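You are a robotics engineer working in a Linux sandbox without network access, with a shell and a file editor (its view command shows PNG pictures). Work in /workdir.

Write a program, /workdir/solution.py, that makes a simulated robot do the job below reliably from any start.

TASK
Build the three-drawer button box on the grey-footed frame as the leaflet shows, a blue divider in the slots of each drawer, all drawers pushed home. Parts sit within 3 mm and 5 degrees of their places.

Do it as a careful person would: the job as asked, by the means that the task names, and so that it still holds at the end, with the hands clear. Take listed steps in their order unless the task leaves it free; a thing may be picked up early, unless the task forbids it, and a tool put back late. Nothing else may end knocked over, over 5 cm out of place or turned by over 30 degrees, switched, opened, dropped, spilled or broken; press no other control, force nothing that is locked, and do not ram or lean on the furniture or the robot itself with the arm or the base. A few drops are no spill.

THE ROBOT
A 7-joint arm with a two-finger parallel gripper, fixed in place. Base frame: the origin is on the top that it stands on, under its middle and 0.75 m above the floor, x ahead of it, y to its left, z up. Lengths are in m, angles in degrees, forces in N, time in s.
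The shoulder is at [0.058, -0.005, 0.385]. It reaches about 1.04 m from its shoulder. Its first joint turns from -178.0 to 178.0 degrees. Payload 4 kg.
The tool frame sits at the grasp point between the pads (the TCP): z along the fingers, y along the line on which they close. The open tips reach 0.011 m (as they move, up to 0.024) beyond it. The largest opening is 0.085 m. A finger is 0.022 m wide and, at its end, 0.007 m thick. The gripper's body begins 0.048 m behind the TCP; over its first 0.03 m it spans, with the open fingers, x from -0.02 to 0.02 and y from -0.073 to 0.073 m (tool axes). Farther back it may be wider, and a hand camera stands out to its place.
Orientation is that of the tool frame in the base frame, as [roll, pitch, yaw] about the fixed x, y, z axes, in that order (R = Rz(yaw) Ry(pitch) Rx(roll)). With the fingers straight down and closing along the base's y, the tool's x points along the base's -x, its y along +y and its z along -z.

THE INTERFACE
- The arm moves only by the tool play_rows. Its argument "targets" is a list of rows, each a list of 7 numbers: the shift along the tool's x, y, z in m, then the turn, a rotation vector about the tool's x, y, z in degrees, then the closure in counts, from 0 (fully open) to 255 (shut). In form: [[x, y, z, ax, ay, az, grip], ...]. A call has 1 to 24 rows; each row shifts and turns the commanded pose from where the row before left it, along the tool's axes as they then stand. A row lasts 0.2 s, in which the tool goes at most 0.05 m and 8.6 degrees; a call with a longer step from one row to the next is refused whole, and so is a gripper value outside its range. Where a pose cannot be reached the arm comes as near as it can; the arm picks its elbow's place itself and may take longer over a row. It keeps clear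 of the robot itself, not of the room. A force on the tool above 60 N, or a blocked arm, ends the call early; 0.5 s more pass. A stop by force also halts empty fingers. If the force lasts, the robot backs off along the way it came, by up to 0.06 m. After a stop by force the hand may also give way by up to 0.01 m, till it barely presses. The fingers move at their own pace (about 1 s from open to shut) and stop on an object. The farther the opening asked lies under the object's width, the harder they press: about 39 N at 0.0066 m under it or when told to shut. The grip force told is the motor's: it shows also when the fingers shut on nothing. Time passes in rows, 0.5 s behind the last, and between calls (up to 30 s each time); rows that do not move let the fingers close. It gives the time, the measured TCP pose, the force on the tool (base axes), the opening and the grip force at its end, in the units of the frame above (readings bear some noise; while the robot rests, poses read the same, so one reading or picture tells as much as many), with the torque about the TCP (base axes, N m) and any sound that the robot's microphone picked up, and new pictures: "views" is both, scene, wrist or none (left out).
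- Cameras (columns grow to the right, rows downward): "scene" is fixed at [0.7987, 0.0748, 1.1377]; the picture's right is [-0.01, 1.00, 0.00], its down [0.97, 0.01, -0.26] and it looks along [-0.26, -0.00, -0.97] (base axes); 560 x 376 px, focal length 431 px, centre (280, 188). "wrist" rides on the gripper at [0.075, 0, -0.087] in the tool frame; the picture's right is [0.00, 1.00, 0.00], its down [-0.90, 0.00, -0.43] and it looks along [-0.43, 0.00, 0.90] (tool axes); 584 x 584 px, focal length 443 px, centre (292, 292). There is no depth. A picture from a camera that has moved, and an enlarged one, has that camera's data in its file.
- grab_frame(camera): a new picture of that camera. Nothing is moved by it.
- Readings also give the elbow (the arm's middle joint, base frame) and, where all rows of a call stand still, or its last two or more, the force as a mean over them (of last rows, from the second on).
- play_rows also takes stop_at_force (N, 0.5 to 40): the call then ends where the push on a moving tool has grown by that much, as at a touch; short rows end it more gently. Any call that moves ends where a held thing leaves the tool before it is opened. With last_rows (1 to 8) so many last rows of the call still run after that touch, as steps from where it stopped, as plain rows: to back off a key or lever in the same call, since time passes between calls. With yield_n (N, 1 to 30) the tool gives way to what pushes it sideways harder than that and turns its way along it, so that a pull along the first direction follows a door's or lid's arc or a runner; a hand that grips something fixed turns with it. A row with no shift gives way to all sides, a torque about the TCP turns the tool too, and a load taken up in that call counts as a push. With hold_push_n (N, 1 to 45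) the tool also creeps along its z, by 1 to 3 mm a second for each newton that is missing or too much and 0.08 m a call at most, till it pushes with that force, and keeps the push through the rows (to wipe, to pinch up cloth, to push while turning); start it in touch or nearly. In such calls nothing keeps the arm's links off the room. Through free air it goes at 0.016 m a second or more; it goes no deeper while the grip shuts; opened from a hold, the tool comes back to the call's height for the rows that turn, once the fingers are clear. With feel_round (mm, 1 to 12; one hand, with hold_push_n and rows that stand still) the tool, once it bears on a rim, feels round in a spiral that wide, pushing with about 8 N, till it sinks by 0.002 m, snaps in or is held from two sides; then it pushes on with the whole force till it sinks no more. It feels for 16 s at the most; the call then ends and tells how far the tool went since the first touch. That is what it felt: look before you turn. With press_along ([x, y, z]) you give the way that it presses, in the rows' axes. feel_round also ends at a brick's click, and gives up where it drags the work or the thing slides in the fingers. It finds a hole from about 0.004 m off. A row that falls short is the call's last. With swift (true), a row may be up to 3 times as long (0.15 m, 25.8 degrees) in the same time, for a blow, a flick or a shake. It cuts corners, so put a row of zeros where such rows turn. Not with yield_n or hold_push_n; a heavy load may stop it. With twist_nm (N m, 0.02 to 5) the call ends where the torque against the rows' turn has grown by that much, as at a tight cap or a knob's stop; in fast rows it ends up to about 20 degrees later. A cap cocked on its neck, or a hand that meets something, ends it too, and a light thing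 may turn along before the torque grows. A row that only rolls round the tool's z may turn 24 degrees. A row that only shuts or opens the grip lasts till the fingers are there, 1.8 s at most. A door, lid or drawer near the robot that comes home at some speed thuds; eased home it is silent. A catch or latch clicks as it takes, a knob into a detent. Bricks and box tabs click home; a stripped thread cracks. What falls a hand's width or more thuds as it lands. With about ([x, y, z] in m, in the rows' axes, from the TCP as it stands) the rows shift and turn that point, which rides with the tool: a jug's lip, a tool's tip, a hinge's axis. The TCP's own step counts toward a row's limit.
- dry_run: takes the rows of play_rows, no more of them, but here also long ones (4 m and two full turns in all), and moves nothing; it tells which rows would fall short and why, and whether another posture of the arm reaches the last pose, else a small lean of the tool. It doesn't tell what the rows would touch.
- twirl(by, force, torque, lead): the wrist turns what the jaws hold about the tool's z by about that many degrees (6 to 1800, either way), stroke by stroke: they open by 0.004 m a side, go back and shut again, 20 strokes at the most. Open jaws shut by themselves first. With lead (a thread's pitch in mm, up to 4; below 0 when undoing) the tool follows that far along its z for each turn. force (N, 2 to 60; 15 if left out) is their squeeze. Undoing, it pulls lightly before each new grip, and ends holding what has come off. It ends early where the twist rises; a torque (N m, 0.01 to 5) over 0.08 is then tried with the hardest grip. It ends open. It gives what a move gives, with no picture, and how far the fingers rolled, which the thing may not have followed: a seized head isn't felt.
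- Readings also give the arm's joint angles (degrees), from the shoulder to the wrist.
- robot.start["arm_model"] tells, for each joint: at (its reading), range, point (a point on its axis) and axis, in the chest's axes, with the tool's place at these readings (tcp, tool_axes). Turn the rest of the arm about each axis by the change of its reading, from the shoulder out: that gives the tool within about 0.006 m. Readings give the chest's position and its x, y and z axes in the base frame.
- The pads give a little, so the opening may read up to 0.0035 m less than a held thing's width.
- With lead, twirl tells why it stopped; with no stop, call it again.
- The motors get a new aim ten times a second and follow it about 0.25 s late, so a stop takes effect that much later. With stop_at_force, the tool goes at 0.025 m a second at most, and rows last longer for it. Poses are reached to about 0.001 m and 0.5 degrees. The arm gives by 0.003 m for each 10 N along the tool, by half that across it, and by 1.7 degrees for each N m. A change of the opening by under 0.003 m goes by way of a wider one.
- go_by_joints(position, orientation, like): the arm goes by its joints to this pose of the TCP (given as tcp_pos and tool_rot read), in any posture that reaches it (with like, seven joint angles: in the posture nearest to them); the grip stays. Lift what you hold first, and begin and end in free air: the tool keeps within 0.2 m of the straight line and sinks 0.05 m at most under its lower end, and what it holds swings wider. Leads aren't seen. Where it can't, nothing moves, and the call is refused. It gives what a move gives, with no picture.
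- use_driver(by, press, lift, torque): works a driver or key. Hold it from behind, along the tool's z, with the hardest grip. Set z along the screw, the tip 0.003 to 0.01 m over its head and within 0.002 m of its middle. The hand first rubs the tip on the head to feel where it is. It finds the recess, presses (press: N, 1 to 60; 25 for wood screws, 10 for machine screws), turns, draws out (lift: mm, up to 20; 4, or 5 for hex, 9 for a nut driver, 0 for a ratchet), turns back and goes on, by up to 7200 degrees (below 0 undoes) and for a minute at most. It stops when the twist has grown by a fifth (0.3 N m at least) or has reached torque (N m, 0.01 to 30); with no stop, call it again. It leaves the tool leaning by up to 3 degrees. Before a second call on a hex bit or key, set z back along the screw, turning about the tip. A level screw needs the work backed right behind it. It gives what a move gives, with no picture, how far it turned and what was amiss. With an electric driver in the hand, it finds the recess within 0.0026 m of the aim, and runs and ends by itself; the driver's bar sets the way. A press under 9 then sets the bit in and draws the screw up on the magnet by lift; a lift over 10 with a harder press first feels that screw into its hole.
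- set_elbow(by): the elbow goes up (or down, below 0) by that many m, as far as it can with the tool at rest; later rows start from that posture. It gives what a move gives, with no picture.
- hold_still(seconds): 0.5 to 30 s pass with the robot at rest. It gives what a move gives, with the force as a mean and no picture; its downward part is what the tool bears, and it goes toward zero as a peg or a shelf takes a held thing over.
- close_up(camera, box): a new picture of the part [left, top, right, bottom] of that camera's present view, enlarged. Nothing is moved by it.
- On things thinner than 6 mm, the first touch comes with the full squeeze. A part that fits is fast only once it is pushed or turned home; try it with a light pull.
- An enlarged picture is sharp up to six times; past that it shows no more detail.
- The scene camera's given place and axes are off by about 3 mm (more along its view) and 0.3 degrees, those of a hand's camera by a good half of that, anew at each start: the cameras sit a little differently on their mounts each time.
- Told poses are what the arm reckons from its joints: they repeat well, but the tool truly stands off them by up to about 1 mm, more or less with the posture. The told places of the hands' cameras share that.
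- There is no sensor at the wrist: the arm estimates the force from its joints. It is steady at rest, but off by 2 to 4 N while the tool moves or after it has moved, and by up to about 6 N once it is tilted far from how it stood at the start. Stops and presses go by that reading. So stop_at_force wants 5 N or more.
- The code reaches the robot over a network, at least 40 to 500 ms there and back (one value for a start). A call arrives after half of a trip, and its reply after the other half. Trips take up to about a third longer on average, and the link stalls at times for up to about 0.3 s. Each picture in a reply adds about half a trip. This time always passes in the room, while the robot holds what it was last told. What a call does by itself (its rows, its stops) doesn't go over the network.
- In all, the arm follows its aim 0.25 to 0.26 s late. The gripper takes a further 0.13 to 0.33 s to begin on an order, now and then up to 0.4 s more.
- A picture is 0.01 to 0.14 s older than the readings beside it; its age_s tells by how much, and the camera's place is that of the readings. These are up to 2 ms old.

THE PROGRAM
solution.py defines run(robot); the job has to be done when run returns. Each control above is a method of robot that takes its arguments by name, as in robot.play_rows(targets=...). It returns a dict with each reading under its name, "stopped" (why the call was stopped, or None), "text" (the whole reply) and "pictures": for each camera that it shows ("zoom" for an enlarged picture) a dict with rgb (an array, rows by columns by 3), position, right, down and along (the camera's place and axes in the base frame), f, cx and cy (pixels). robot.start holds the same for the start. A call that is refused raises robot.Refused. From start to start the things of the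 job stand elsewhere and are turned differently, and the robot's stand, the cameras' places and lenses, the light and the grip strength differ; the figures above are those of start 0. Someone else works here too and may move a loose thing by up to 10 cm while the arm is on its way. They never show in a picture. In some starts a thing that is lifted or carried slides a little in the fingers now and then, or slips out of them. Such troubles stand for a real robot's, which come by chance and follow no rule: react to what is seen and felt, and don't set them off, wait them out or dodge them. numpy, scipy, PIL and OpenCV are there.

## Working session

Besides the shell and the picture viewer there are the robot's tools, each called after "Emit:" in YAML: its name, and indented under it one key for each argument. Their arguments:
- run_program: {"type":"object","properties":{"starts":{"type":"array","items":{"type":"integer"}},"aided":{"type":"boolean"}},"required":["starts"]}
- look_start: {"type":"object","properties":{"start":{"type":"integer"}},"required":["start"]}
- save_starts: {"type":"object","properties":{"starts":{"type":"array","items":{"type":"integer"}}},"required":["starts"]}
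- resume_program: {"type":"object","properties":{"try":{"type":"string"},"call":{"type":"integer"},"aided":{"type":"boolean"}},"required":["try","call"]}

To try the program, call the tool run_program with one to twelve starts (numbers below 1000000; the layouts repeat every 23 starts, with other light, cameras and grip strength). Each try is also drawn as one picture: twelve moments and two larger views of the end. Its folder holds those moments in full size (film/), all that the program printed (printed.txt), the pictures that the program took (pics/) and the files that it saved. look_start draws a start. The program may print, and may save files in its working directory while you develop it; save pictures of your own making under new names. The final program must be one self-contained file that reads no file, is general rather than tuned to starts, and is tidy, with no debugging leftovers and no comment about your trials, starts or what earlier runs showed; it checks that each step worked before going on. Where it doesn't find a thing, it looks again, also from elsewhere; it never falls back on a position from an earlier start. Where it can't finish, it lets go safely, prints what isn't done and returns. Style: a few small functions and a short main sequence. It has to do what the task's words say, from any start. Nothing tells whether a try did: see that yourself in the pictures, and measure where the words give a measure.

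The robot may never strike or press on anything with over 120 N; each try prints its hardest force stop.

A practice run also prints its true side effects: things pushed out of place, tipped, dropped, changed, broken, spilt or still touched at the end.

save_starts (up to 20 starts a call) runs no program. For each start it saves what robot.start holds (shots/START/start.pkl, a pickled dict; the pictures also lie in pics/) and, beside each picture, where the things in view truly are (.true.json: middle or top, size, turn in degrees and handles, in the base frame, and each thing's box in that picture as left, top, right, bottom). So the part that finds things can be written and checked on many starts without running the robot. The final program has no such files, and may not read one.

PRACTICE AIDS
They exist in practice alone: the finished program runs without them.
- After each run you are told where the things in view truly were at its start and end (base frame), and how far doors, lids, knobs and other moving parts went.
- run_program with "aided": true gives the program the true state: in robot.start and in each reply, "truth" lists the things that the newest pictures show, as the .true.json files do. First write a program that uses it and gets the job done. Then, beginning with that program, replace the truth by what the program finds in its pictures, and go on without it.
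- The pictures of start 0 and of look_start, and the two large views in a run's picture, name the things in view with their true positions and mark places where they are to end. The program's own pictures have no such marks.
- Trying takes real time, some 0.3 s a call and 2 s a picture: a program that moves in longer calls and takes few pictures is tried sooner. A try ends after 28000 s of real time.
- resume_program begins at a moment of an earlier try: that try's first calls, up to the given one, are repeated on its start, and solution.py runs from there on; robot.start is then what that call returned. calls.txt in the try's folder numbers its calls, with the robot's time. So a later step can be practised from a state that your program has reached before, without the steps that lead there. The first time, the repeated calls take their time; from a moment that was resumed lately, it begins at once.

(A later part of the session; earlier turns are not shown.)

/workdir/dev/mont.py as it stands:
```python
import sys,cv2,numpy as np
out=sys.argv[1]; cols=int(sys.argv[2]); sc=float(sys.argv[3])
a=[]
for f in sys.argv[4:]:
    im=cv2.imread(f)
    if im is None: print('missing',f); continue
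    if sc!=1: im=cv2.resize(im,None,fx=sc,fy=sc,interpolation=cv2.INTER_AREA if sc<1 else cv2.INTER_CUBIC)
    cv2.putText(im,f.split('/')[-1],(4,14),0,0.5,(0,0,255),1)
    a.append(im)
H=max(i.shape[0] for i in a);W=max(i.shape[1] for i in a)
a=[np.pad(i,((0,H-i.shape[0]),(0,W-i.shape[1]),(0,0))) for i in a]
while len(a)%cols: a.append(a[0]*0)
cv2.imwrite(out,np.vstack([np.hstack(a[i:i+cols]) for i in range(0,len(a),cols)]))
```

```bash
cd /workdir && cut -c1-210 runs/017_start19/printed.txt | grep -v refresh | head -230
```

```text
[   0.0 c0] survey {'drawer': 3, 'divider': 3, 'frame': 2, 'tray': 1, 0: 1}
[   0.0 c0] park (0, 25)
[  10.1 c3]    v1 find_leaflet leaflet share 1.00 n 137 d [-9.8 -5.8  0.7] [0.09, 0.92, -1.8] [355.5 320.6   3.5] yaw 47.98 tilt 0.10,-28.57
[  10.1 c4]    v2 identify frame share 0.89 n 429 [538.2 -33.6  -1.6] yaw 167.20 tilt 0.13,-0.20
[  10.1 c4]    v2 identify frame share 0.89 n 429 [538.2 -33.6  -1.6] yaw 167.20 tilt 0.13,-0.20
[  10.1 c5]    v3 identify tray share 0.98 n 407 [ 142.5 -235.8   -4.5] yaw 151.90 tilt 0.21,-0.09
[  10.1 c6]    v4 identify 0 share 0.94 n 451 [327.3  48.2   6.2] yaw -108.42 tilt -0.20,-0.17
[  10.1 c6]    v4 identify 0 share 0.94 n 449 [327.1  48.2   5.9] yaw -108.47 tilt -0.16,-0.23
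[  10.1 c7]    v5 identify frame share 0.96 n 399 [ 386.9 -176.6   -3.3] yaw -141.81 tilt -0.03,-0.18
[  10.1 c7]    v5 identify frame share 0.96 n 399 [ 386.9 -176.6   -3.3] yaw -141.81 tilt -0.03,-0.18
[  10.1 c8]    v6 identify drawer share 0.98 n 457 [806.7 244.7  -0.5] yaw 124.95 tilt 0.24,-0.31
[  10.1 c9]    v7 identify drawer share 0.95 n 471 [560.  237.3  -1. ] yaw 45.79 tilt 0.26,0.40
[  10.1 c10]    v8 identify drawer share 0.90 n 472 [684.6  69.5  -1.9] yaw 117.97 tilt 0.37,-0.35
[  10.1 c11]    v9 identify divider share 0.91 n 217 [666.2 382.9   6.2] yaw 44.64 tilt 0.03,0.03
[  10.1 c11]    v9 identify divider share 0.77 n 217 [609.4 326.6   5.9] yaw -135.39 tilt -0.11,0.01
[  10.1 c11]    v9 identify divider share 0.77 n 217 [637.8 354.7   6.1] yaw 44.61 tilt 0.08,-0.03
[  10.1 c11] fetch drawer [560.  237.3] at [-41.  -56.5  52.3] lean -30 roll 0 joints [-10.9 -10.8   0.3 113.2  -0.7  52.7   1.9]
[  44.1 c15]    v10 sight drawer share 0.92 n 429 d [-6.9 -3.  -0.6] [-0.27, 0.05, 0.23] [557.3 230.3  -0.6] yaw 46.02 tilt -0.05,-0.27
[  49.0 c17]    ease 34 left [-0.5 -0.3 -1. ] [-0.1 -0.2  0.3] F [-0.3, -0.1, 1.9]
[  51.6 c19]    v11 fetch drawer share 0.86 n 188 d [-0. -0.  0.] [-0.26, -0.0, 0.11] [557.3 229.8  -0.8] yaw 46.24 tilt -0.05,-0.25
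[  51.6 c19]    v11 fetch drawer share 0.94 n 189 d [-0.5 -0.   0.7] [-0.02, -0.16, -0.1] [557.9 230.4  -1. ] yaw 46.33 tilt 0.11,-0.27
[  53.4 c20] insert drawer pull 30 misses 0 w 2.7 joints [ -12.9   56.8  -29.5  113.7  -22.9   -9.6 -109.8]
[  63.3 c23]    v12 in_hand drawer share 0.67 n 178 d [0.  0.1 0. ] [0.25, -0.0, -0.14]  
[  63.3 c23]    v12 sight base share 0.77 n 268 d [ 7.5  1.1 -0.6] [0.01, -0.15, 0.31] [325.7  40.8   7.4] yaw -108.16 tilt 0.15,0.01
[  67.1 c25]    v13 in_hand drawer share 0.96 n 179 d [0.  0.1 0. ] [0.4, 0.0, -0.13]  
[  82.0 c30]    ease 65 left [-1.  -1.  -1.1] [-0.1 -0.   0.2] F [0.8, -0.4, -1.9]
[  82.9 c31]    v14 in_hand drawer share 0.96 n 98 d [-0.  0.  0.] [0.03, -0.0, 0.13]  
[  82.9 c31]    insert error drawer 1.9 [-1.3  1.2 -0. ] [-0.1  0.  -0.1]
[  82.9 c31] let_go joints [ 12.4  62.9 -42.5 120.6  60.5  61.1 -30.1] ideal [ 42.3  51.7   0.  120.9   0.   33.7  29.6]
[  88.1 c34]    v15 sight drawer share 0.94 n 295 d [-0.9  0.   0.1] [0.06, 0.18, -0.29] [327.   42.5  11.3] yaw -108.44 tilt -0.07,-0.08
[  88.1 c34]    check error drawer 1.3 [-1.2 -0.1  0.2] [-0.2  0.1  0.1]
[  88.1 c34] fetch divider [609.4 326.6] at [-0.  -3.6 43. ] lean -15 roll 0 joints [  4.6  55.  -47.2 115.8  53.8  69.8 -16.3]
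[  96.1 c37]    v16 sight divider share 0.99 n 172 d [ 6.7  1.8 -0.9] [-0.0, 0.05, 0.48] [605.9 320.6   5.1] yaw -134.91 tilt -0.05,-0.00
[ 101.3 c39]    ease 36 left [0.2 0.7 0.4] [0.1 0.  0.2] F [0.2, -0.5, -0.3]
[ 103.5 c41]    v17 fetch divider share 0.99 n 152 d [-0.   0.2 -0. ] [-0.12, 0.0, -0.05] [605.8 320.6   5.1] yaw -134.69 tilt -0.20,-0.00
[ 105.2 c42] insert divider pull 0 misses 0 w 2.7 joints [ 16.5  75.4 -53.   65.5  73.1  71.7  60. ]
[ 113.6 c45]    v18 in_hand divider share 1.00 n 140 d [-0.   0.  -1.3] [0.08, 0.29, -0.16] SLID [158.5 501.5 239. ]
[ 113.6 c45]    v18 sight drawer share 0.98 n 208 d [0.3 1.6 0.1] [0.27, -0.05, 0.02] [328.4  41.7  11.4] yaw -108.42 tilt -0.02,0.18
[ 117.2 c47]    v19 in_hand divider share 0.98 n 140 d [0. 0. 0.] [0.0, -0.0, -0.01]  [157.5 501.5 239. ]
[ 128.1 c52]    ease 46 left [ 0.  -0.2 -1.9] [ 0.2 -0.1 -0.1] F [-0.4, 0.3, 4.5]
[ 129.0 c53]    v20 in_hand divider share 0.94 n 96 d [0. 0. 0.] [0.16, 0.0, -0.17]  [242.5 500.5   nan]
[ 129.0 c53]    insert error divider 1.3 [ 0.2 -0.7  0.9] [-0.1  0.   0.1]
[ 129.0 c53] let_go joints [-17.6  52.5 -28.  125.   39.9  26.4 -60.7] ideal [  3.6  47.8   0.  125.3   0.   20.8 -22.2]
[ 134.9 c56]    v21 sight divider share 1.00 n 119 d [ 0.6  0.9 -1.7] [0.01, 0.02, -0.34] [327.7  42.7  13.6] yaw 71.37 tilt 0.02,-0.38
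[ 134.9 c56]    check error divider 0.8 [ 0.4  0.1 -0. ] [-0.3  0.1 -0.2]
[ 134.9 c56] fetch frame [538.2 -33.6] at [ 0.  58.5 40. ] lean 0 roll 0 joints [-43.7  38.  -41.  127.9  32.1  41.9 -40.4]
[ 141.1 c59]    v22 sight frame share 0.98 n 329 d [-1.1  6.7 -0.5] [0.08, 0.17, 0.35] [537.8 -40.4  -0.5] yaw 167.56 tilt -0.17,0.08
[ 146.6 c61]    ease 48 left [ 0.  -0.3  0.8] [0.1 0.4 0. ] F [-0.7, -0.7, -0.2]
[ 149.0 c63]    v23 fetch frame share 0.63 n 145 d [-0.   0.1 -0. ] [0.36, -0.0, -0.01] [537.9 -40.   -0. ] yaw 167.61 tilt -0.27,-0.16
[ 149.0 c63]    v23 fetch frame share 0.99 n 152 d [-0.8  0.   0.7] [-0.13, -0.14, 0.01] [537.  -39.9  -0.8] yaw 167.59 tilt -0.14,-0.04
[ 150.7 c64] insert frame pull 0 misses 0 w 2.7 joints [-30.9  56.8 -30.7  99.9  46.   36.9 -39.1]
[ 156.6 c66]    v24 in_hand frame share 0.98 n 152 d [-0.  -0.1  0. ] [-0.32, 0.0, 0.04]  
[ 156.6 c66]    v24 sight base share 0.96 n 270 d [-1.1 -1.3  0.2] [-0.16, 0.32, 0.08] [328.2  41.7   7.4] yaw -108.41 tilt -0.29,0.18
[ 160.2 c68]    v25 in_hand frame share 0.99 n 152 d [ 0. -0.  0.] [0.04, 0.0, 0.01]  
[ 166.6 c72]    ease 14 left [-0.1 -0.3 -0.3] [0.1 0.1 0. ] F [0.3, -2.6, 0.0]
[ 167.5 c73]    v26 in_hand frame share 0.98 n 152 d [0.  0.2 0. ] [0.34, -0.0, -0.1]  
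[ 167.5 c73]    insert error frame 1.0 [-0.3  0.1 -0.4] [-0.3 -0.1  0.1]
[ 167.5 c73] let_go joints [-27.6  49.3 -45.2 129.1  73.   34.4  -3.7] ideal [  5.1  38.5   0.  129.8   0.   11.5  66.5]
[ 172.9 c76]    v27 sight frame share 0.87 n 251 d [-0.4  0.1 -0. ] [0.06, -0.03, 0.04] [327.8  41.8  57. ] yaw -108.31 tilt -0.21,-0.04
[ 172.9 c76]    check error frame 1.2 [-0.7  0.2 -0. ] [-0.2 -0.1  0.2]
[ 172.9 c76] survey {}
[ 181.2 c78] fetch drawer [684.6  69.5] at [ 37.  -56.5  44. ] lean 0 roll 0 joints [-45.3  28.  -82.6 119.   32.1  61.1  18.6]
[ 224.2 c83]    v29 sight drawer share 0.90 n 380 d [-4.9  4.3 -0.4] [0.05, 0.13, 0.48] [683.1  63.2  -0.4] yaw 118.45 tilt -0.13,0.05
[ 229.3 c85]    ease 35 left [ 0.2 -0.1  0.3] [-0.1 -0.1 -0.1] F [0.6, -0.1, -0.4]
[ 231.7 c87]    v30 fetch drawer share 0.89 n 206 d [-0.   0.3  0. ] [0.35, -0.0, -0.1] [683.   63.   -0.1] yaw 118.40 tilt 0.17,-0.25
[ 231.7 c87]    v30 fetch drawer share 0.90 n 207 d [-0.3 -0.   0.4] [-0.08, 0.31, -0.01] [683.   63.   -0.3] yaw 118.42 tilt -0.14,-0.17
[ 233.4 c88] set_down [492. 124.   0.] yaw 90.00 tilt 0.00,0.00
[ 239.9 c90]    ease 47 left [ 0.2 -0.9 -0.8] [ 0.  -0.   0.2] F [-0.7, 0.4, 1.7]
[ 239.9 c90] let_go joints [ 21.8  56.    6.3  92.1 -10.2  32.6 -99.6] ideal [  18.6   56.3    0.    91.1    0.    32.8 -108.5]
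[ 241.2 c91] fetch drawer [492. 124.] at [ 27.  -56.5  52.3] lean -30 roll 0 joints [ 21.9  56.1   6.4  92.1 -10.4  32.5 -99.8]
[ 248.7 c94]    v31 sight drawer share 0.92 n 436 d [ 1.  -0.3 -0.8] [-0.16, 0.07, -0.45] [492.3 125.   -0.8] yaw 89.55 tilt -0.07,-0.17
[ 253.8 c96]    ease 35 left [ 0.  -0.2 -0.4] [ 0.1 -0.1 -0.5] F [0.2, -0.8, 0.7]
[ 256.0 c98]    v32 fetch drawer share 0.97 n 157 d [ 0.   0.1 -0. ] [-0.18, -0.0, -0.1] [492.  124.9  -0.6] yaw 89.43 tilt -0.27,-0.15
[ 256.0 c98]    v32 fetch drawer share 0.97 n 158 d [-0.2  0.   0.2] [0.11, -0.43, -0.05] [492.1 125.6  -1. ] yaw 89.42 tilt 0.16,-0.27
[ 257.7 c99] insert drawer pull 30 misses 0 w 2.7 joints [-12.1  57.8 -18.5  97.5 -29.6  30.  -62.5]
[ 266.4 c102]    v33 in_hand drawer share 0.99 n 154 d [0.  0.2 0. ] [0.6, 0.0, -0.09]  
[ 266.4 c102]    v33 sight frame share 0.92 n 142 d [0.1 0.2 0.1] [-0.03, 0.07, -0.1] [327.9  41.7  57.5] yaw -108.41 tilt -0.28,-0.07
[ 270.5 c104]    v34 in_hand drawer share 0.98 n 154 d [ 0. -0.  0.] [-0.05, 0.0, -0.01]  
[ 285.1 c109]    ease 61 left [ 0.4  0.6 -1.1] [0.1 0.3 0.1] F [-1.9, 0.8, 0.1]
[ 286.0 c110]    v35 in_hand drawer share 0.97 n 141 d [0. 0. 0.] [0.05, 0.0, -0.11]  
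[ 286.0 c110]    insert error drawer 1.3 [ 0.9  0.6 -0.1] [-0.  -0.3  0.2]
[ 286.0 c110] let_go joints [ 15.5  46.4 -27.1 132.4  51.9  46.5 -18. ] ideal [ 36.   42.2   0.  132.4   0.   29.8  35.7]
[ 291.1 c113]    v36 sight drawer share 0.85 n 317 d [-0.6  0.2 -0.3] [0.09, -0.19, 0.17] [327.6  41.4  61.1] yaw -108.07 tilt 0.25,-0.02
[ 291.1 c113]    check error drawer 1.1 [-0.1 -0.3 -0. ] [ 0.  -0.5  0.3]
[ 291.1 c113] fetch divider [637.8 354.7] at [ 0.   3.6 43. ] lean -15 roll 0 joints [ 11.   44.  -31.5 119.6  44.2  58.9  -4.3]
[ 298.8 c116]    v37 sight divider share 0.99 n 161 d [-6.5 -1.7 -1.3] [-0.03, 0.18, 0.33] [634.4 349.    4.7] yaw 44.94 tilt -0.18,-0.03
[ 303.4 c118]    ease 35 left [-0.  -0.  -0.9] [0.  0.1 0.1] F [1.0, -0.5, -0.5]
[ 305.8 c120]    v38 fetch divider share 1.00 n 144 d [ 0.   0.2 -0. ] [0.04, 0.0, -0.21] [634.5 349.1   4.7] yaw 45.24 tilt -0.29,-0.03
[ 307.5 c121] insert divider pull 0 misses 0 w 2.7 joints [ 24.4  75.3 -40.8  52.2  59.8  69.7  69.9]
[ 316.2 c124]    v39 in_hand divider share 0.97 n 140 d [ 0.1 -0.  -2.8] [-0.1, 0.52, -0.02] SLID [157.5 500.5 239. ]
[ 316.2 c124]    v39 sight drawer share 0.79 n 333 d [2.1 3.8 3.4] [0.3, -0.2, -0.2] [330.6  38.3  64.6] yaw -108.28 tilt 0.45,0.28
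[ 319.6 c126]    v40 in_hand divider share 0.95 n 140 d [-0.  0.  0.] [0.01, 0.0, -0.0]  [157.5 500.5 239. ]
[ 330.5 c131]    ease 47 left [ 2.2 -0.9 -0.9] [-0.   0.3  0.1] F [-2.8, 1.9, 0.0]
[ 331.4 c132]    v41 in_hand divider share 0.93 n 90 d [0. 0. 0.] [-0.12, -0.0, -0.11]  [240.5 498.5   nan]
[ 331.4 c132]    insert error divider 1.9 [-0.1 -1.8 -0.2] [-0.3 -0.1  0.2]
[ 331.4 c132] let_go joints [-12.7  41.9 -20.5 124.4  15.4  31.3 -37.4] ideal [  3.2  39.6   0.  124.6   0.   30.5 -21.7]
[ 336.7 c135]    v42 sight divider share 0.98 n 109 d [-2.1 -3.5 -8.6] [0.0, -0.02, -0.39] [326.2  41.9  58.6] yaw -108.49 tilt 0.57,-0.01
[ 336.7 c135]    check error divider 5.8 [-2.3 -4.9  0. ] [ 0.2 -0.1 -0.5]
Step 5: the divider is not in its place
[ 339.1 c137] fetch divider [326.2  41.9] at [ 0.   3.6 43. ] lean -15 roll 0 joints [-23.8  31.2 -24.  125.   12.   41.9 -27.8]
[ 345.6 c140]    v43 sight divider share 0.97 n 112 d [ 0.9  0.4 -5.2] [-0.0, -0.03, 0.03] [326.3  40.9  61.3] yaw -108.46 tilt 0.60,-0.02
[ 351.0 c142]    ease 48 left [-0.2  0.6  0.2] [ 0.2 -0.3 -0.1] F [-0.7, 0.3, -0.8]
[ 353.4 c144]    v44 fetch divider share 0.98 n 86 d [-0.   0.3 -0. ] [-0.22, 0.0, -0.21] [326.1  39.9  61.4] yaw -108.27 tilt 0.84,-0.02
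[ 355.1 c145] insert divider pull 0 misses 1 w 2.7 joints [-12.4  38.9 -20.9 125.2  14.2  32.5 -37.3]
[ 358.9 c147]    v45 in_hand divider share 0.94 n 148 d [ 1.  -0.2 -4.9] [0.27, 0.48, 0.09] SLID [159.5 509.5 243. ]
[ 358.9 c147]    v45 sight drawer share 0.98 n 280 d [-0.7 -3.7 -2. ] [0.35, 0.26, -0.39] [326.9  40.   61.5] yaw -108.38 tilt 0.18,0.15
[ 362.4 c149]    v46 in_hand divider share 0.95 n 149 d [-0. -0.  0.] [0.0, -0.0, 0.01]  [159.5 509.5 243. ]
[ 373.3 c154]    ease 47 left [-0.4  0.2 -2.3] [-0.  -0.2 -0.2] F [-0.6, 0.1, 7.8]
[ 374.2 c155]    v47 in_hand divider share 0.95 n 146 d [0. 0. 0.] [0.27, 0.0, -0.13]  [245.5 507.5 254. ]
[ 374.2 c155]    insert error divider 2.0 [-0.2  1.4  1.3] [ 0.2  0.3 -0.1]
[ 374.2 c155] let_go joints [-11.8  41.9 -19.3 125.7  15.   28.8 -37.2] ideal [  3.3  39.9   0.  125.8   0.   28.2 -21.9]
[ 380.1 c158]    v48 sight divider share 0.98 n 111 d [-1.5 -2.5 -3. ] [-0.0, -0.03, -0.22] [326.4  42.   62.7] yaw -108.72 tilt -0.15,0.36
[ 380.1 c158]    check error divider 2.3 [-1.2 -1.5 -0. ] [ 0.3  0.1 -0.3]
[ 380.1 c158] fetch frame [ 387.4 -184.7] at [ 0.  58.5 40. ] lean 0 roll 0 joints [-33.2  25.5 -24.  126.   10.9  46.2 -17.4]
[ 386.2 c161]    v49 sight frame share 0.98 n 317 d [-0.9 -1.1  0.9] [0.04, 0.1, 0.25] [ 387.4 -183.4   -0.7] yaw -141.53 tilt -0.25,-0.06
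[ 391.6 c163]    ease 47 left [ 0.1  0.1 -0.5] [-0.1 -0.1 -0.1] F [-0.4, 0.2, -0.8]
[ 394.1 c165]    v50 fetch frame share 0.94 n 125 d [-0. -0. -0.] [0.18, 0.0, -0.07] [ 387.1 -183.2   -0.3] yaw -141.43 tilt -0.25,-0.38
[ 394.1 c165]    v50 fetch frame share 1.00 n 116 d [-0.5  0.   0.5] [-0.23, -0.13, 0.1] [ 386.9 -183.6   -1. ] yaw -141.52 tilt -0.12,-0.15
[ 395.8 c166] insert frame pull 0 misses 0 w 2.7 joints [-49.4  52.3 -24.9 109.4  44.   28.2  31.6]
[ 401.3 c168]    v51 in_hand frame share 0.98 n 116 d [-0.  0. -0.] [-0.11, 0.0, -0.01]  
[ 401.3 c168]    v51 sight frame share 0.93 n 204 d [-1.4  0.1 -1.2] [-0.24, -0.11, 0.63] [329.   40.8  57.5] yaw -108.31 tilt -0.23,0.37
[ 404.9 c170]    v52 in_hand frame share 0.98 n 116 d [-0. -0. -0.] [0.01, 0.0, -0.0]  
[ 411.2 c174]    ease 15 left [ 0.4 -0.2 -0.9] [-0.1  0.3  0.3] F [1.1, -1.7, -1.3]
[ 412.1 c175]    v53 in_hand frame share 0.98 n 102 d [-0.   0.1 -0. ] [0.11, 0.0, 0.07]  
[ 412.1 c175]    insert error frame 0.9 [ 0.3 -0.5  0.1] [-0.2 -0.3  0.1]
[ 412.1 c175] let_go joints [-23.7  36.1 -37.8 127.8  45.7  30.2  22. ] ideal [  4.9  29.8   0.  128.4   0.   21.7  66.9]
[ 417.4 c178]    v54 sight frame share 0.91 n 228 d [ 0.   0.3 -0.3] [-0.15, 0.13, -0.04] [328.1  40.8 107.3] yaw -108.32 tilt -0.05,-0.01
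[ 417.4 c178]    check error frame 0.7 [ 0.3 -0.3  0. ] [-0.4 -0.2  0.1]
[ 417.4 c178] survey {}
[ 422.6 c180] fetch drawer [804.7 238.2] at [53.5  3.6 46. ] lean 15 roll 0 joints [-45.9  10.1 -68.9 113.   10.5  63.6  44.4]
[ 442.6 c185]    v56 sight drawer share 0.95 n 376 d [ 1.4 -0.7  1.7] [-0.25, 0.09, 0.25] [804.4 239.8  -0.4] yaw 125.28 tilt -0.08,-0.16
[ 447.6 c187]    ease 35 left [ 0.3 -0.1  0.3] [-0.1 -0.2  0.1] F [-1.0, -0.1, 0.0]
[ 450.1 c189]    v57 fetch drawer share 0.86 n 184 d [-0. -0. -0.] [0.16, -0.0, 0.4] [804.  240.2  -0.6] yaw 125.05 tilt 0.26,-0.15
[ 450.1 c189]    v57 fetch drawer share 0.90 n 219 d [-0.4  0.2 -0. ] [-0.08, -0.02, -0.38] [804.1 239.9  -0.6] yaw 125.40 tilt 0.08,-0.13
[ 451.8 c190] set_down [492. 124.   0.] yaw 90.00 tilt 0.00,0.00
[ 458.9 c192]    ease 47 left [-0.5  0.2 -0.7] [-0.1 -0.2 -0.1] F [-1.1, -0.4, 0.6]
[ 458.9 c192] let_go joints [ 33.3  50.8   8.9 117.8 -14.2  -1.9 -14.3] ideal [ 27.7  50.8   0.  116.9   0.   -1.4 -27.8]
[ 460.2 c193] fetch drawer [492. 124.] at [ 27.  -56.5  52.3] lean -30 roll 0 joints [ 33.5  50.8   8.9 118.  -14.3  -2.  -14.4]
[ 469.6 c197]    v58 sight drawer share 0.86 n 450 d [-0.4  0.8 -0.9] [-0.15, 0.14, -0.14] [491.2 123.6  -0.9] yaw 89.86 tilt -0.14,-0.15
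[ 474.6 c199]    ease 35 left [-0.2  0.8  0.1] [0.  0.4 0.1] F [-0.8, -0.4, 0.2]
[ 477.0 c201]    v59 fetch drawer share 0.91 n 157 d [-0.   0.1 -0. ] [-0.19, -0.0, -0.04] [491.2 123.7  -0.6] yaw 89.63 tilt -0.24,-0.03
[ 477.0 c201]    v59 fetch drawer share 0.95 n 157 d [-0.   0.1 -0.2] [0.15, -0.35, -0.1] [491.3 123.9  -0.7] yaw 89.64 tilt 0.11,-0.21
[ 478.8 c202] insert drawer pull 30 misses 0 w 2.7 joints [ 10.8  56.7  18.2  98.8 -67.6  50.4 -34.4]
[ 487.7 c205]    v60 in_hand drawer share 0.97 n 154 d [0.  0.1 0. ] [0.52, 0.0, -0.1]  
[ 487.7 c205]    v60 sight frame share 0.96 n 135 d [-0.1 -0.1  0.1] [-0.05, 0.21, -0.04] [328.   41.  107.6] yaw -108.36 tilt -0.26,-0.05
[ 491.8 c207]    v61 in_hand drawer share 1.00 n 154 d [ 0. -0.  0.] [-0.04, 0.0, -0.01]  
[ 506.6 c212]    ease 61 left [-0.1 -0.6 -1.1] [0.  0.2 0.1] F [0.3, -0.2, 1.0]
[ 507.5 c213]    v62 in_hand drawer share 0.98 n 137 d [0. 0. 0.] [0.02, 0.0, -0.06]  
[ 507.5 c213]    insert error drawer 1.2 [-0.6  0.6 -0. ] [-0.1 -0.2  0.2]
[ 507.5 c213] let_go joints [ 38.7  33.4   4.1 132.   23.8  41.6  15.2] ideal [ 36.3  33.7   0.  131.2   0.   40.1  35.4]
[ 513.2 c216]    v63 sight drawer share 0.92 n 283 d [-0.7  0.3  0.2] [0.05, 0.05, -0.13] [328.2  42.3 111.8] yaw -108.33 tilt -0.14,-0.06
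[ 513.2 c216]    check error drawer 1.2 [-1.  -0.1  0.2] [-0.  -0.1  0. ]
[ 513.2 c216] fetch divider [666.2 382.9] at [ 0.   3.6 43. ] lean -15 roll 0 joints [ 35.4  32.2   2.6 118.7  21.2  54.9  22.5]
[ 520.7 c219]    v64 sight divider share 0.99 n 166 d [-6.5 -1.6 -1. ] [-0.05, 0.15, 0.29] [662.7 377.2   5. ] yaw 44.92 tilt -0.15,-0.05
[ 525.6 c221]    ease 36 left [-0.7 -0.6  0.5] [-0.4  0.  -0.1] F [-0.3, -0.8, -0.5]
[ 528.0 c223]    v65 fetch divider share 0.94 n 157 d [-0.   0.1 -0. ] [-0.13, 0.0, -0.17] [663.1 377.4   4.9] yaw 45.04 tilt -0.50,-0.05
[ 529.7 c224] insert divider pull 0 misses 0 w 2.7 joints [ 35.1  77.1 -14.2  35.6  31.1  69.2  85.1]
[ 538.7 c227]    v66 in_hand divider share 0.95 n 139 d [-0.3  0.1 -0.3] [0.11, 0.98, -0.08] SLID [159.5   nan 242. ]
[ 538.7 c227]    v66 sight drawer share 0.98 n 258 d [ 0.7  0.5 -0.4] [0.22, -0.06, 0.07] [328.5  41.5 111.4] yaw -108.26 tilt -0.08,0.17
[ 542.1 c229]    v67 in_hand divider share 0.95 n 140 d [0. 0. 0.] [0.02, -0.0, -0.0]  [159.5   nan 242. ]
[ 553.0 c234]    ease 47 left [ 0.7  0.6 -0.9] [-0.4 -0.3 -0.2] F [-0.9, -0.6, 0.1]
[ 553.9 c235]    v68 in_hand divider share 0.98 n 97 d [ 0. -0.  0.] [0.22, -0.0, -0.23]  [245.5 501.5   nan]
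[ 553.9 c235]    insert error divider 0.9 [ 0.3  0.4 -0.1] [ 0.3  0.6 -0.2]
[ 553.9 c235] let_go joints [  7.9  31.9   8.5 124.5 -15.5  39.6  -5.6] ideal [  2.6  32.    0.  123.8   0.   38.5 -21.5]
[ 559.4 c238]    v69 sight divider share 0.98 n 111 d [ 1.2 -1.6 -2.6] [0.0, 0.02, -0.03] [327.3  40.6 111.8] yaw -108.53 tilt -0.74,0.54
[ 559.4 c238]    check error divider 2.6 [ 1.2 -1.5 -0. ] [ 0.5  0.9 -0.1]
Step 8: the divider is not in its place
[ 561.8 c240] fetch divider [327.3  40.6] at [ 0.   3.6 43. ] lean -15 roll 0 joints [ 21.1  23.5   7.9 110.1 -13.5  60.3 -24.2]
[ 566.3 c243]    v70 sight divider share 0.98 n 111 d [ 0.4 -0.9 -4.6] [0.0, 0.01, 0.0] [326.3  40.6 109.9] yaw -108.53 tilt -0.75,0.54
[ 571.6 c245]    ease 47 left [ 0.1  0.3 -0.3] [ 0.   0.  -0.3] F [0.7, -0.9, -0.2]
[ 574.0 c247]    v71 fetch divider share 1.00 n 85 d [-0.   0.3 -0. ] [-0.21, 0.0, -0.19] [326.1  39.8 110.1] yaw -108.04 tilt -0.52,0.54
[ 575.7 c248] insert divider pull 0 misses 1 w 2.7 joints [  9.   28.6   9.8 125.2 -14.9  41.2  -5.5]
[ 579.5 c250]    v72 in_hand divider share 0.98 n 146 d [ 0.4  0.  -0.4] [0.29, 1.73, -0.09] SLID [154.5   nan 238. ]
[ 579.5 c250]    v72 sight drawer share 0.72 n 336 d [0.6 3.6 4.2] [0.26, 0.15, 0.05] [332.2  39.5 115.6] yaw -108.36 tilt -0.02,0.32
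[ 583.0 c252]    v73 in_hand divider share 0.98 n 147 d [ 0. -0. -0.] [0.0, -0.0, -0.0]  [155.5   nan 238. ]
[ 594.1 c257]    ease 48 left [0.9 0.2 1.7] [0.1 0.3 0. ] F [-3.2, 0.8, 0.9]
[ 595.0 c258]    v74 in_hand divider share 0.98 n 117 d [ 0.6 -0.  -1.8] [0.38, -4.28, -0.08] SLID [228.5 508.5 237. ]
[ 595.0 c258]    insert error divider 5.8 [ 0.2 -2.5 -0.7] [-4.6  0.3  0. ]
Step 8: the divider did not go home
[ 597.7 c259] insert divider pull 0 misses 2 w 2.7 joints [ 10.4  22.7  11.5 118.8 -11.2  55.3 -10.1]
[ 601.1 c261]    v75 in_hand divider share 0.96 n 201 d [-0.1 -0.  -0.9] [-0.24, 3.25, 0.1] SLID [155.5   nan 238. ]
[ 601.1 c261]    v75 sight drawer share 0.76 n 274 d [ 1.2 -0.  -0.5] [-0.15, 0.31, -0.17] [331.8  38.3 115.1] yaw -108.53 tilt -0.33,0.18
[ 604.6 c263]    v76 in_hand divider share 0.96 n 200 d [0. 0. 0.] [-0.01, -0.0, -0.01]  [155.5   nan 238. ]
[ 613.0 c267]    STOP stopped in row 17: the force on the tool changed by as much  [-3.4, 1.3, 0.7] [0.3323, 0.0362, 0.1836] [9.0, 28.1, 10.2, 123.0, -13.7, 45.1, -6.7]
[ 613.0 c267]    ease 47 left [  1.7   0.6 -25.9] [0.  0.1 0.3] F [-3.4, 1.3, 0.7]
[ 613.9 c268]    v77 in_hand divider share 0.80 n 171 d [10.1  0.  -2.1] [0.3, -8.28, -0.25] SLID [169.5 510.5 238. ]
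[ 613.9 c268]    insert error divider 34.1 [ 1.2  3.9 25. ] [-8.4  0.3  0. ]
Step 8: the divider did not go home
[ 616.0 c269] set_down [662.7 377.2   5. ] yaw 44.92 tilt -0.15,-0.05
[ 627.4 c272]    ease 46 left [-0.1 -0.5 -4.7] [-0.1  0.3  0.2] F [-3.6, -2.1, 6.4]
[ 627.4 c272] let_go joints [ 30.6  78.8 -16.6  34.   25.8  67.8  91.2] ideal [35.  78.8  0.  31.9  0.  67.5 99.8]
[ 629.3 c273] fetch divider [662.7 377.2] at [ 0.   3.6 50. ] lean -15 roll 0 joints [ 30.6  78.8 -16.5  34.1  25.9  67.7  91.2]
[ 634.2 c276]    v78 sight divider share 0.98 n 172 d [ 0.1 -6.5  0.1] [0.13, -0.11, 0.22] [667.4 372.7   5.1] yaw 45.15 tilt -0.04,0.08
[ 638.9 c278]    ease 36 left [0.3 0.2 0.2] [0.2 0.1 0.1] F [-0.7, -1.7, -1.1]
[ 641.4 c280]    v79 fetch divider share 0.98 n 135 d [0.  0.2 0. ] [-0.24, 0.0, -0.26] [667.5 372.9   5.3] yaw 45.64 tilt 0.26,0.08
[ 643.0 c281] insert divider pull 0 misses 3 w 2.7 joints [ 34.8  75.6 -12.4  37.3  29.2  68.   86.4]
[ 652.0 c284]    v80 in_hand divider share 1.00 n 135 d [-0.   0.1 -0. ] [0.13, -0.0, -0.05]  [146.5   nan 219. ]
[ 652.0 c284]    v80 sight drawer share 0.75 n 257 d [0.  2.7 0.5] [0.33, 0.03, -0.17] [334.4  37.4 115.6] yaw -108.70 tilt -0.36,0.50
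[ 655.6 c286]    v81 in_hand divider share 1.00 n 136 d [ 0.2  0.  -0.2] [0.04, 1.02, -0.02] SLID [145.5   nan 219. ]
[ 666.5 c291]    ease 46 left [ 2.  -0.8 -0.8] [ 0.2 -0.   0. ] F [-3.3, 0.8, -0.7]
[ 667.5 c292]    v82 in_hand divider share 0.97 n 97 d [ 0.  -0.1  0. ] [-0.2, -0.0, -0.14]  [213.5   nan 223. ]
[ 667.5 c292]    insert error divider 1.9 [-0.7 -1.4 -0.3] [ 0.  -0.4  0.3]
[ 667.5 c292] let_go joints [  8.9  30.4  10.  123.6 -15.2  42.2  -5.9] ideal [  2.5  30.6   0.  122.9   0.   40.9 -21.5]
[ 672.4 c295]    v83 sight divider share 0.95 n 110 d [-1.1 -4.6 -4.8] [0.0, -0.05, 0.22] [327.6  41.8 113.2] yaw -108.20 tilt 0.01,0.60
[ 672.4 c295]    check error divider 5.5 [-0.4 -5.3  0. ] [ 0.2 -0.5  0. ]
Step 8: the divider is not in its place
[ 674.8 c297] fetch divider [327.6  41.8] at [ 0. 20. 41.] lean 0 roll 0 joints [  3.4  24.6  12.9 124.2 -11.1  47.7  -1.2]
[ 679.4 c300]    v84 sight divider share 0.97 n 120 d [ 1.9  1.7 -0.8] [0.0, 0.05, -0.03] [328.7  39.5 117.1] yaw -108.24 tilt -0.04,0.60
[ 685.0 c302]    ease 47 left [-0.5  0.3 -1.1] [-0.1 -0.1 -0.4] F [-1.2, -0.7, -0.5]
[ 687.5 c304]    v85 fetch divider share 0.77 n 101 d [0.  0.1 0. ] [-0.0, 0.0, -0.11] [328.6  39.3 117. ] yaw -108.49 tilt -0.10,0.60
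[ 689.2 c305] insert divider pull 0 misses 4 w 2.7 joints [ 14.3  21.8   9.9 134.1  -8.6  23.9 -15.9]
[ 693.2 c307]    v86 in_hand divider share 0.82 n 176 d [-0. -0. -0.] [0.17, -0.0, 0.08]  [239.5   nan 286. ]
[ 693.2 c307]    v86 sight drawer share 0.92 n 304 d [ 1.5 -3.9 -3.1] [-0.12, -0.39, -0.33] [328.4  39.6 111.8] yaw -108.57 tilt -0.11,0.25
[ 696.8 c309]    v87 in_hand divider share 0.82 n 176 d [-0. -0. -0.] [-0.01, -0.0, 0.0]  [239.5 579.5 288. ]
[ 707.6 c314]    ease 46 left [-1.  -0.1 -3.1] [-0.3 -0.2 -0.2] F [-2.0, 0.8, 10.7]
[ 708.5 c315]    v88 in_hand divider share 0.78 n 161 d [-0.4  0.1  0.2] [-0.02, 0.87, -0.07] SLID [289.5 577.5   nan]
[ 708.5 c315]    insert error divider 2.9 [-0.3  1.5  1.5] [ 1.1  0.1 -0.1]
[ 708.5 c315] let_go joints [ 13.4  25.5   9.  135.1 -11.4  19.5 -13.3] ideal [  7.6  25.7   0.  134.4   0.   19.3 -26.3]
[ 714.2 c318]    v89 sight divider share 0.99 n 181 d [-0.2 -0.2 -0.5] [-0.07, 0.09, -0.43] [329.5  39.5 115.7] yaw -109.04 tilt -0.34,1.29
[ 714.2 c318]    check error divider 2.9 [0.2 1.4 1.4] [ 1.2  0.2 -0.4]
Step 8: the divider is not in its place
[ 716.6 c320] fetch divider [329.5  39.5] at [ 0.   3.6 43. ] lean -15 roll 0 joints [ 14.2   9.   15.6 140.6  -3.7  30.3 -14.4]
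[ 721.1 c323]    v90 sight divider share 0.99 n 139 d [-0.5 -1.3 -1.5] [-0.12, 0.13, -0.28] [328.5  40.4 114.2] yaw -109.31 tilt -0.48,1.17
[ 726.7 c325]    ease 47 left [-0.4  0.5 -0.4] [0.1 0.2 0.2] F [0.1, 0.5, -0.1]
[ 729.0 c327]    v91 fetch divider share 0.93 n 99 d [0.  0.2 0. ] [-0.12, -0.0, -0.31] [328.3  39.7 114.3] yaw -108.77 tilt -0.35,1.17
[ 730.6 c328] insert divider pull 0 misses 5 w 2.7 joints [  8.1  27.7   8.3 125.1 -13.4  41.2  -8.2]
[ 734.5 c330]    v92 in_hand divider share 0.96 n 140 d [0. 0. 0.] [0.07, -0.0, 0.05]  [157.5   nan 234. ]
[ 734.5 c330]    v92 sight drawer share 0.92 n 258 d [0.1 0.6 0.2] [0.3, -0.03, -0.29] [328.8  39.8 111.5] yaw -108.98 tilt -0.07,0.36
[ 737.9 c332]    v93 in_hand divider share 0.95 n 140 d [ 0. -0.  0.] [-0.02, -0.0, 0.0]  [157.5   nan 234. ]
[ 748.8 c337]    ease 47 left [ 0.6 -0.6 -0.9] [ 0.2 -0.4 -0.2] F [0.5, -1.1, 1.9]
```

View /workdir/runs/017_start12/film.png

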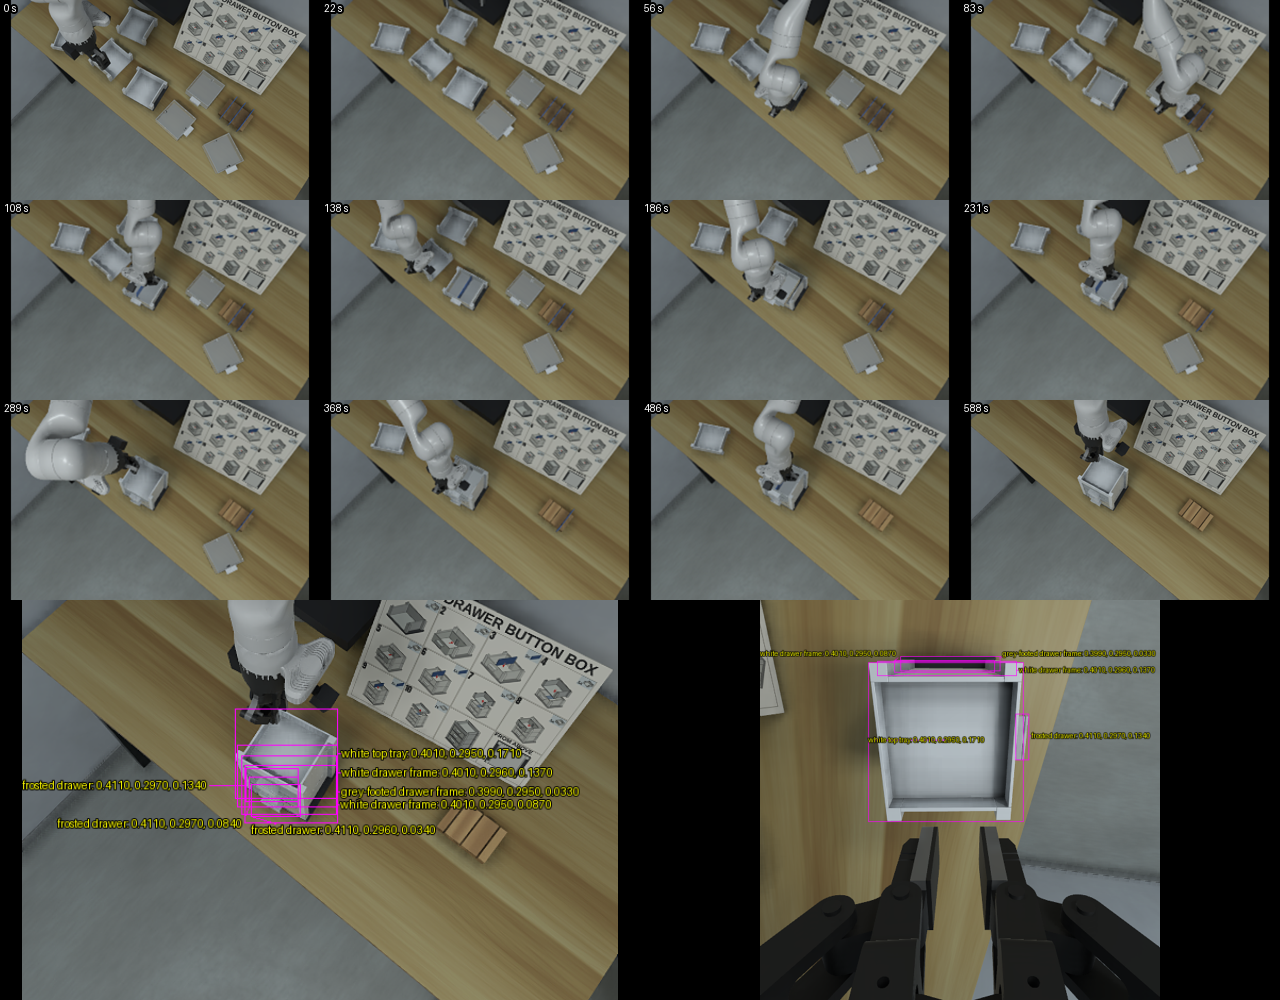

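```bash
cd /workdir/runs/017_start19 && python3 ../../dev/mont.py /tmp/m110.png 3 0.62 v039.jpg v042.jpg v045.jpg v069.jpg v072.jpg v066.jpg
```

```text
(no output)
```

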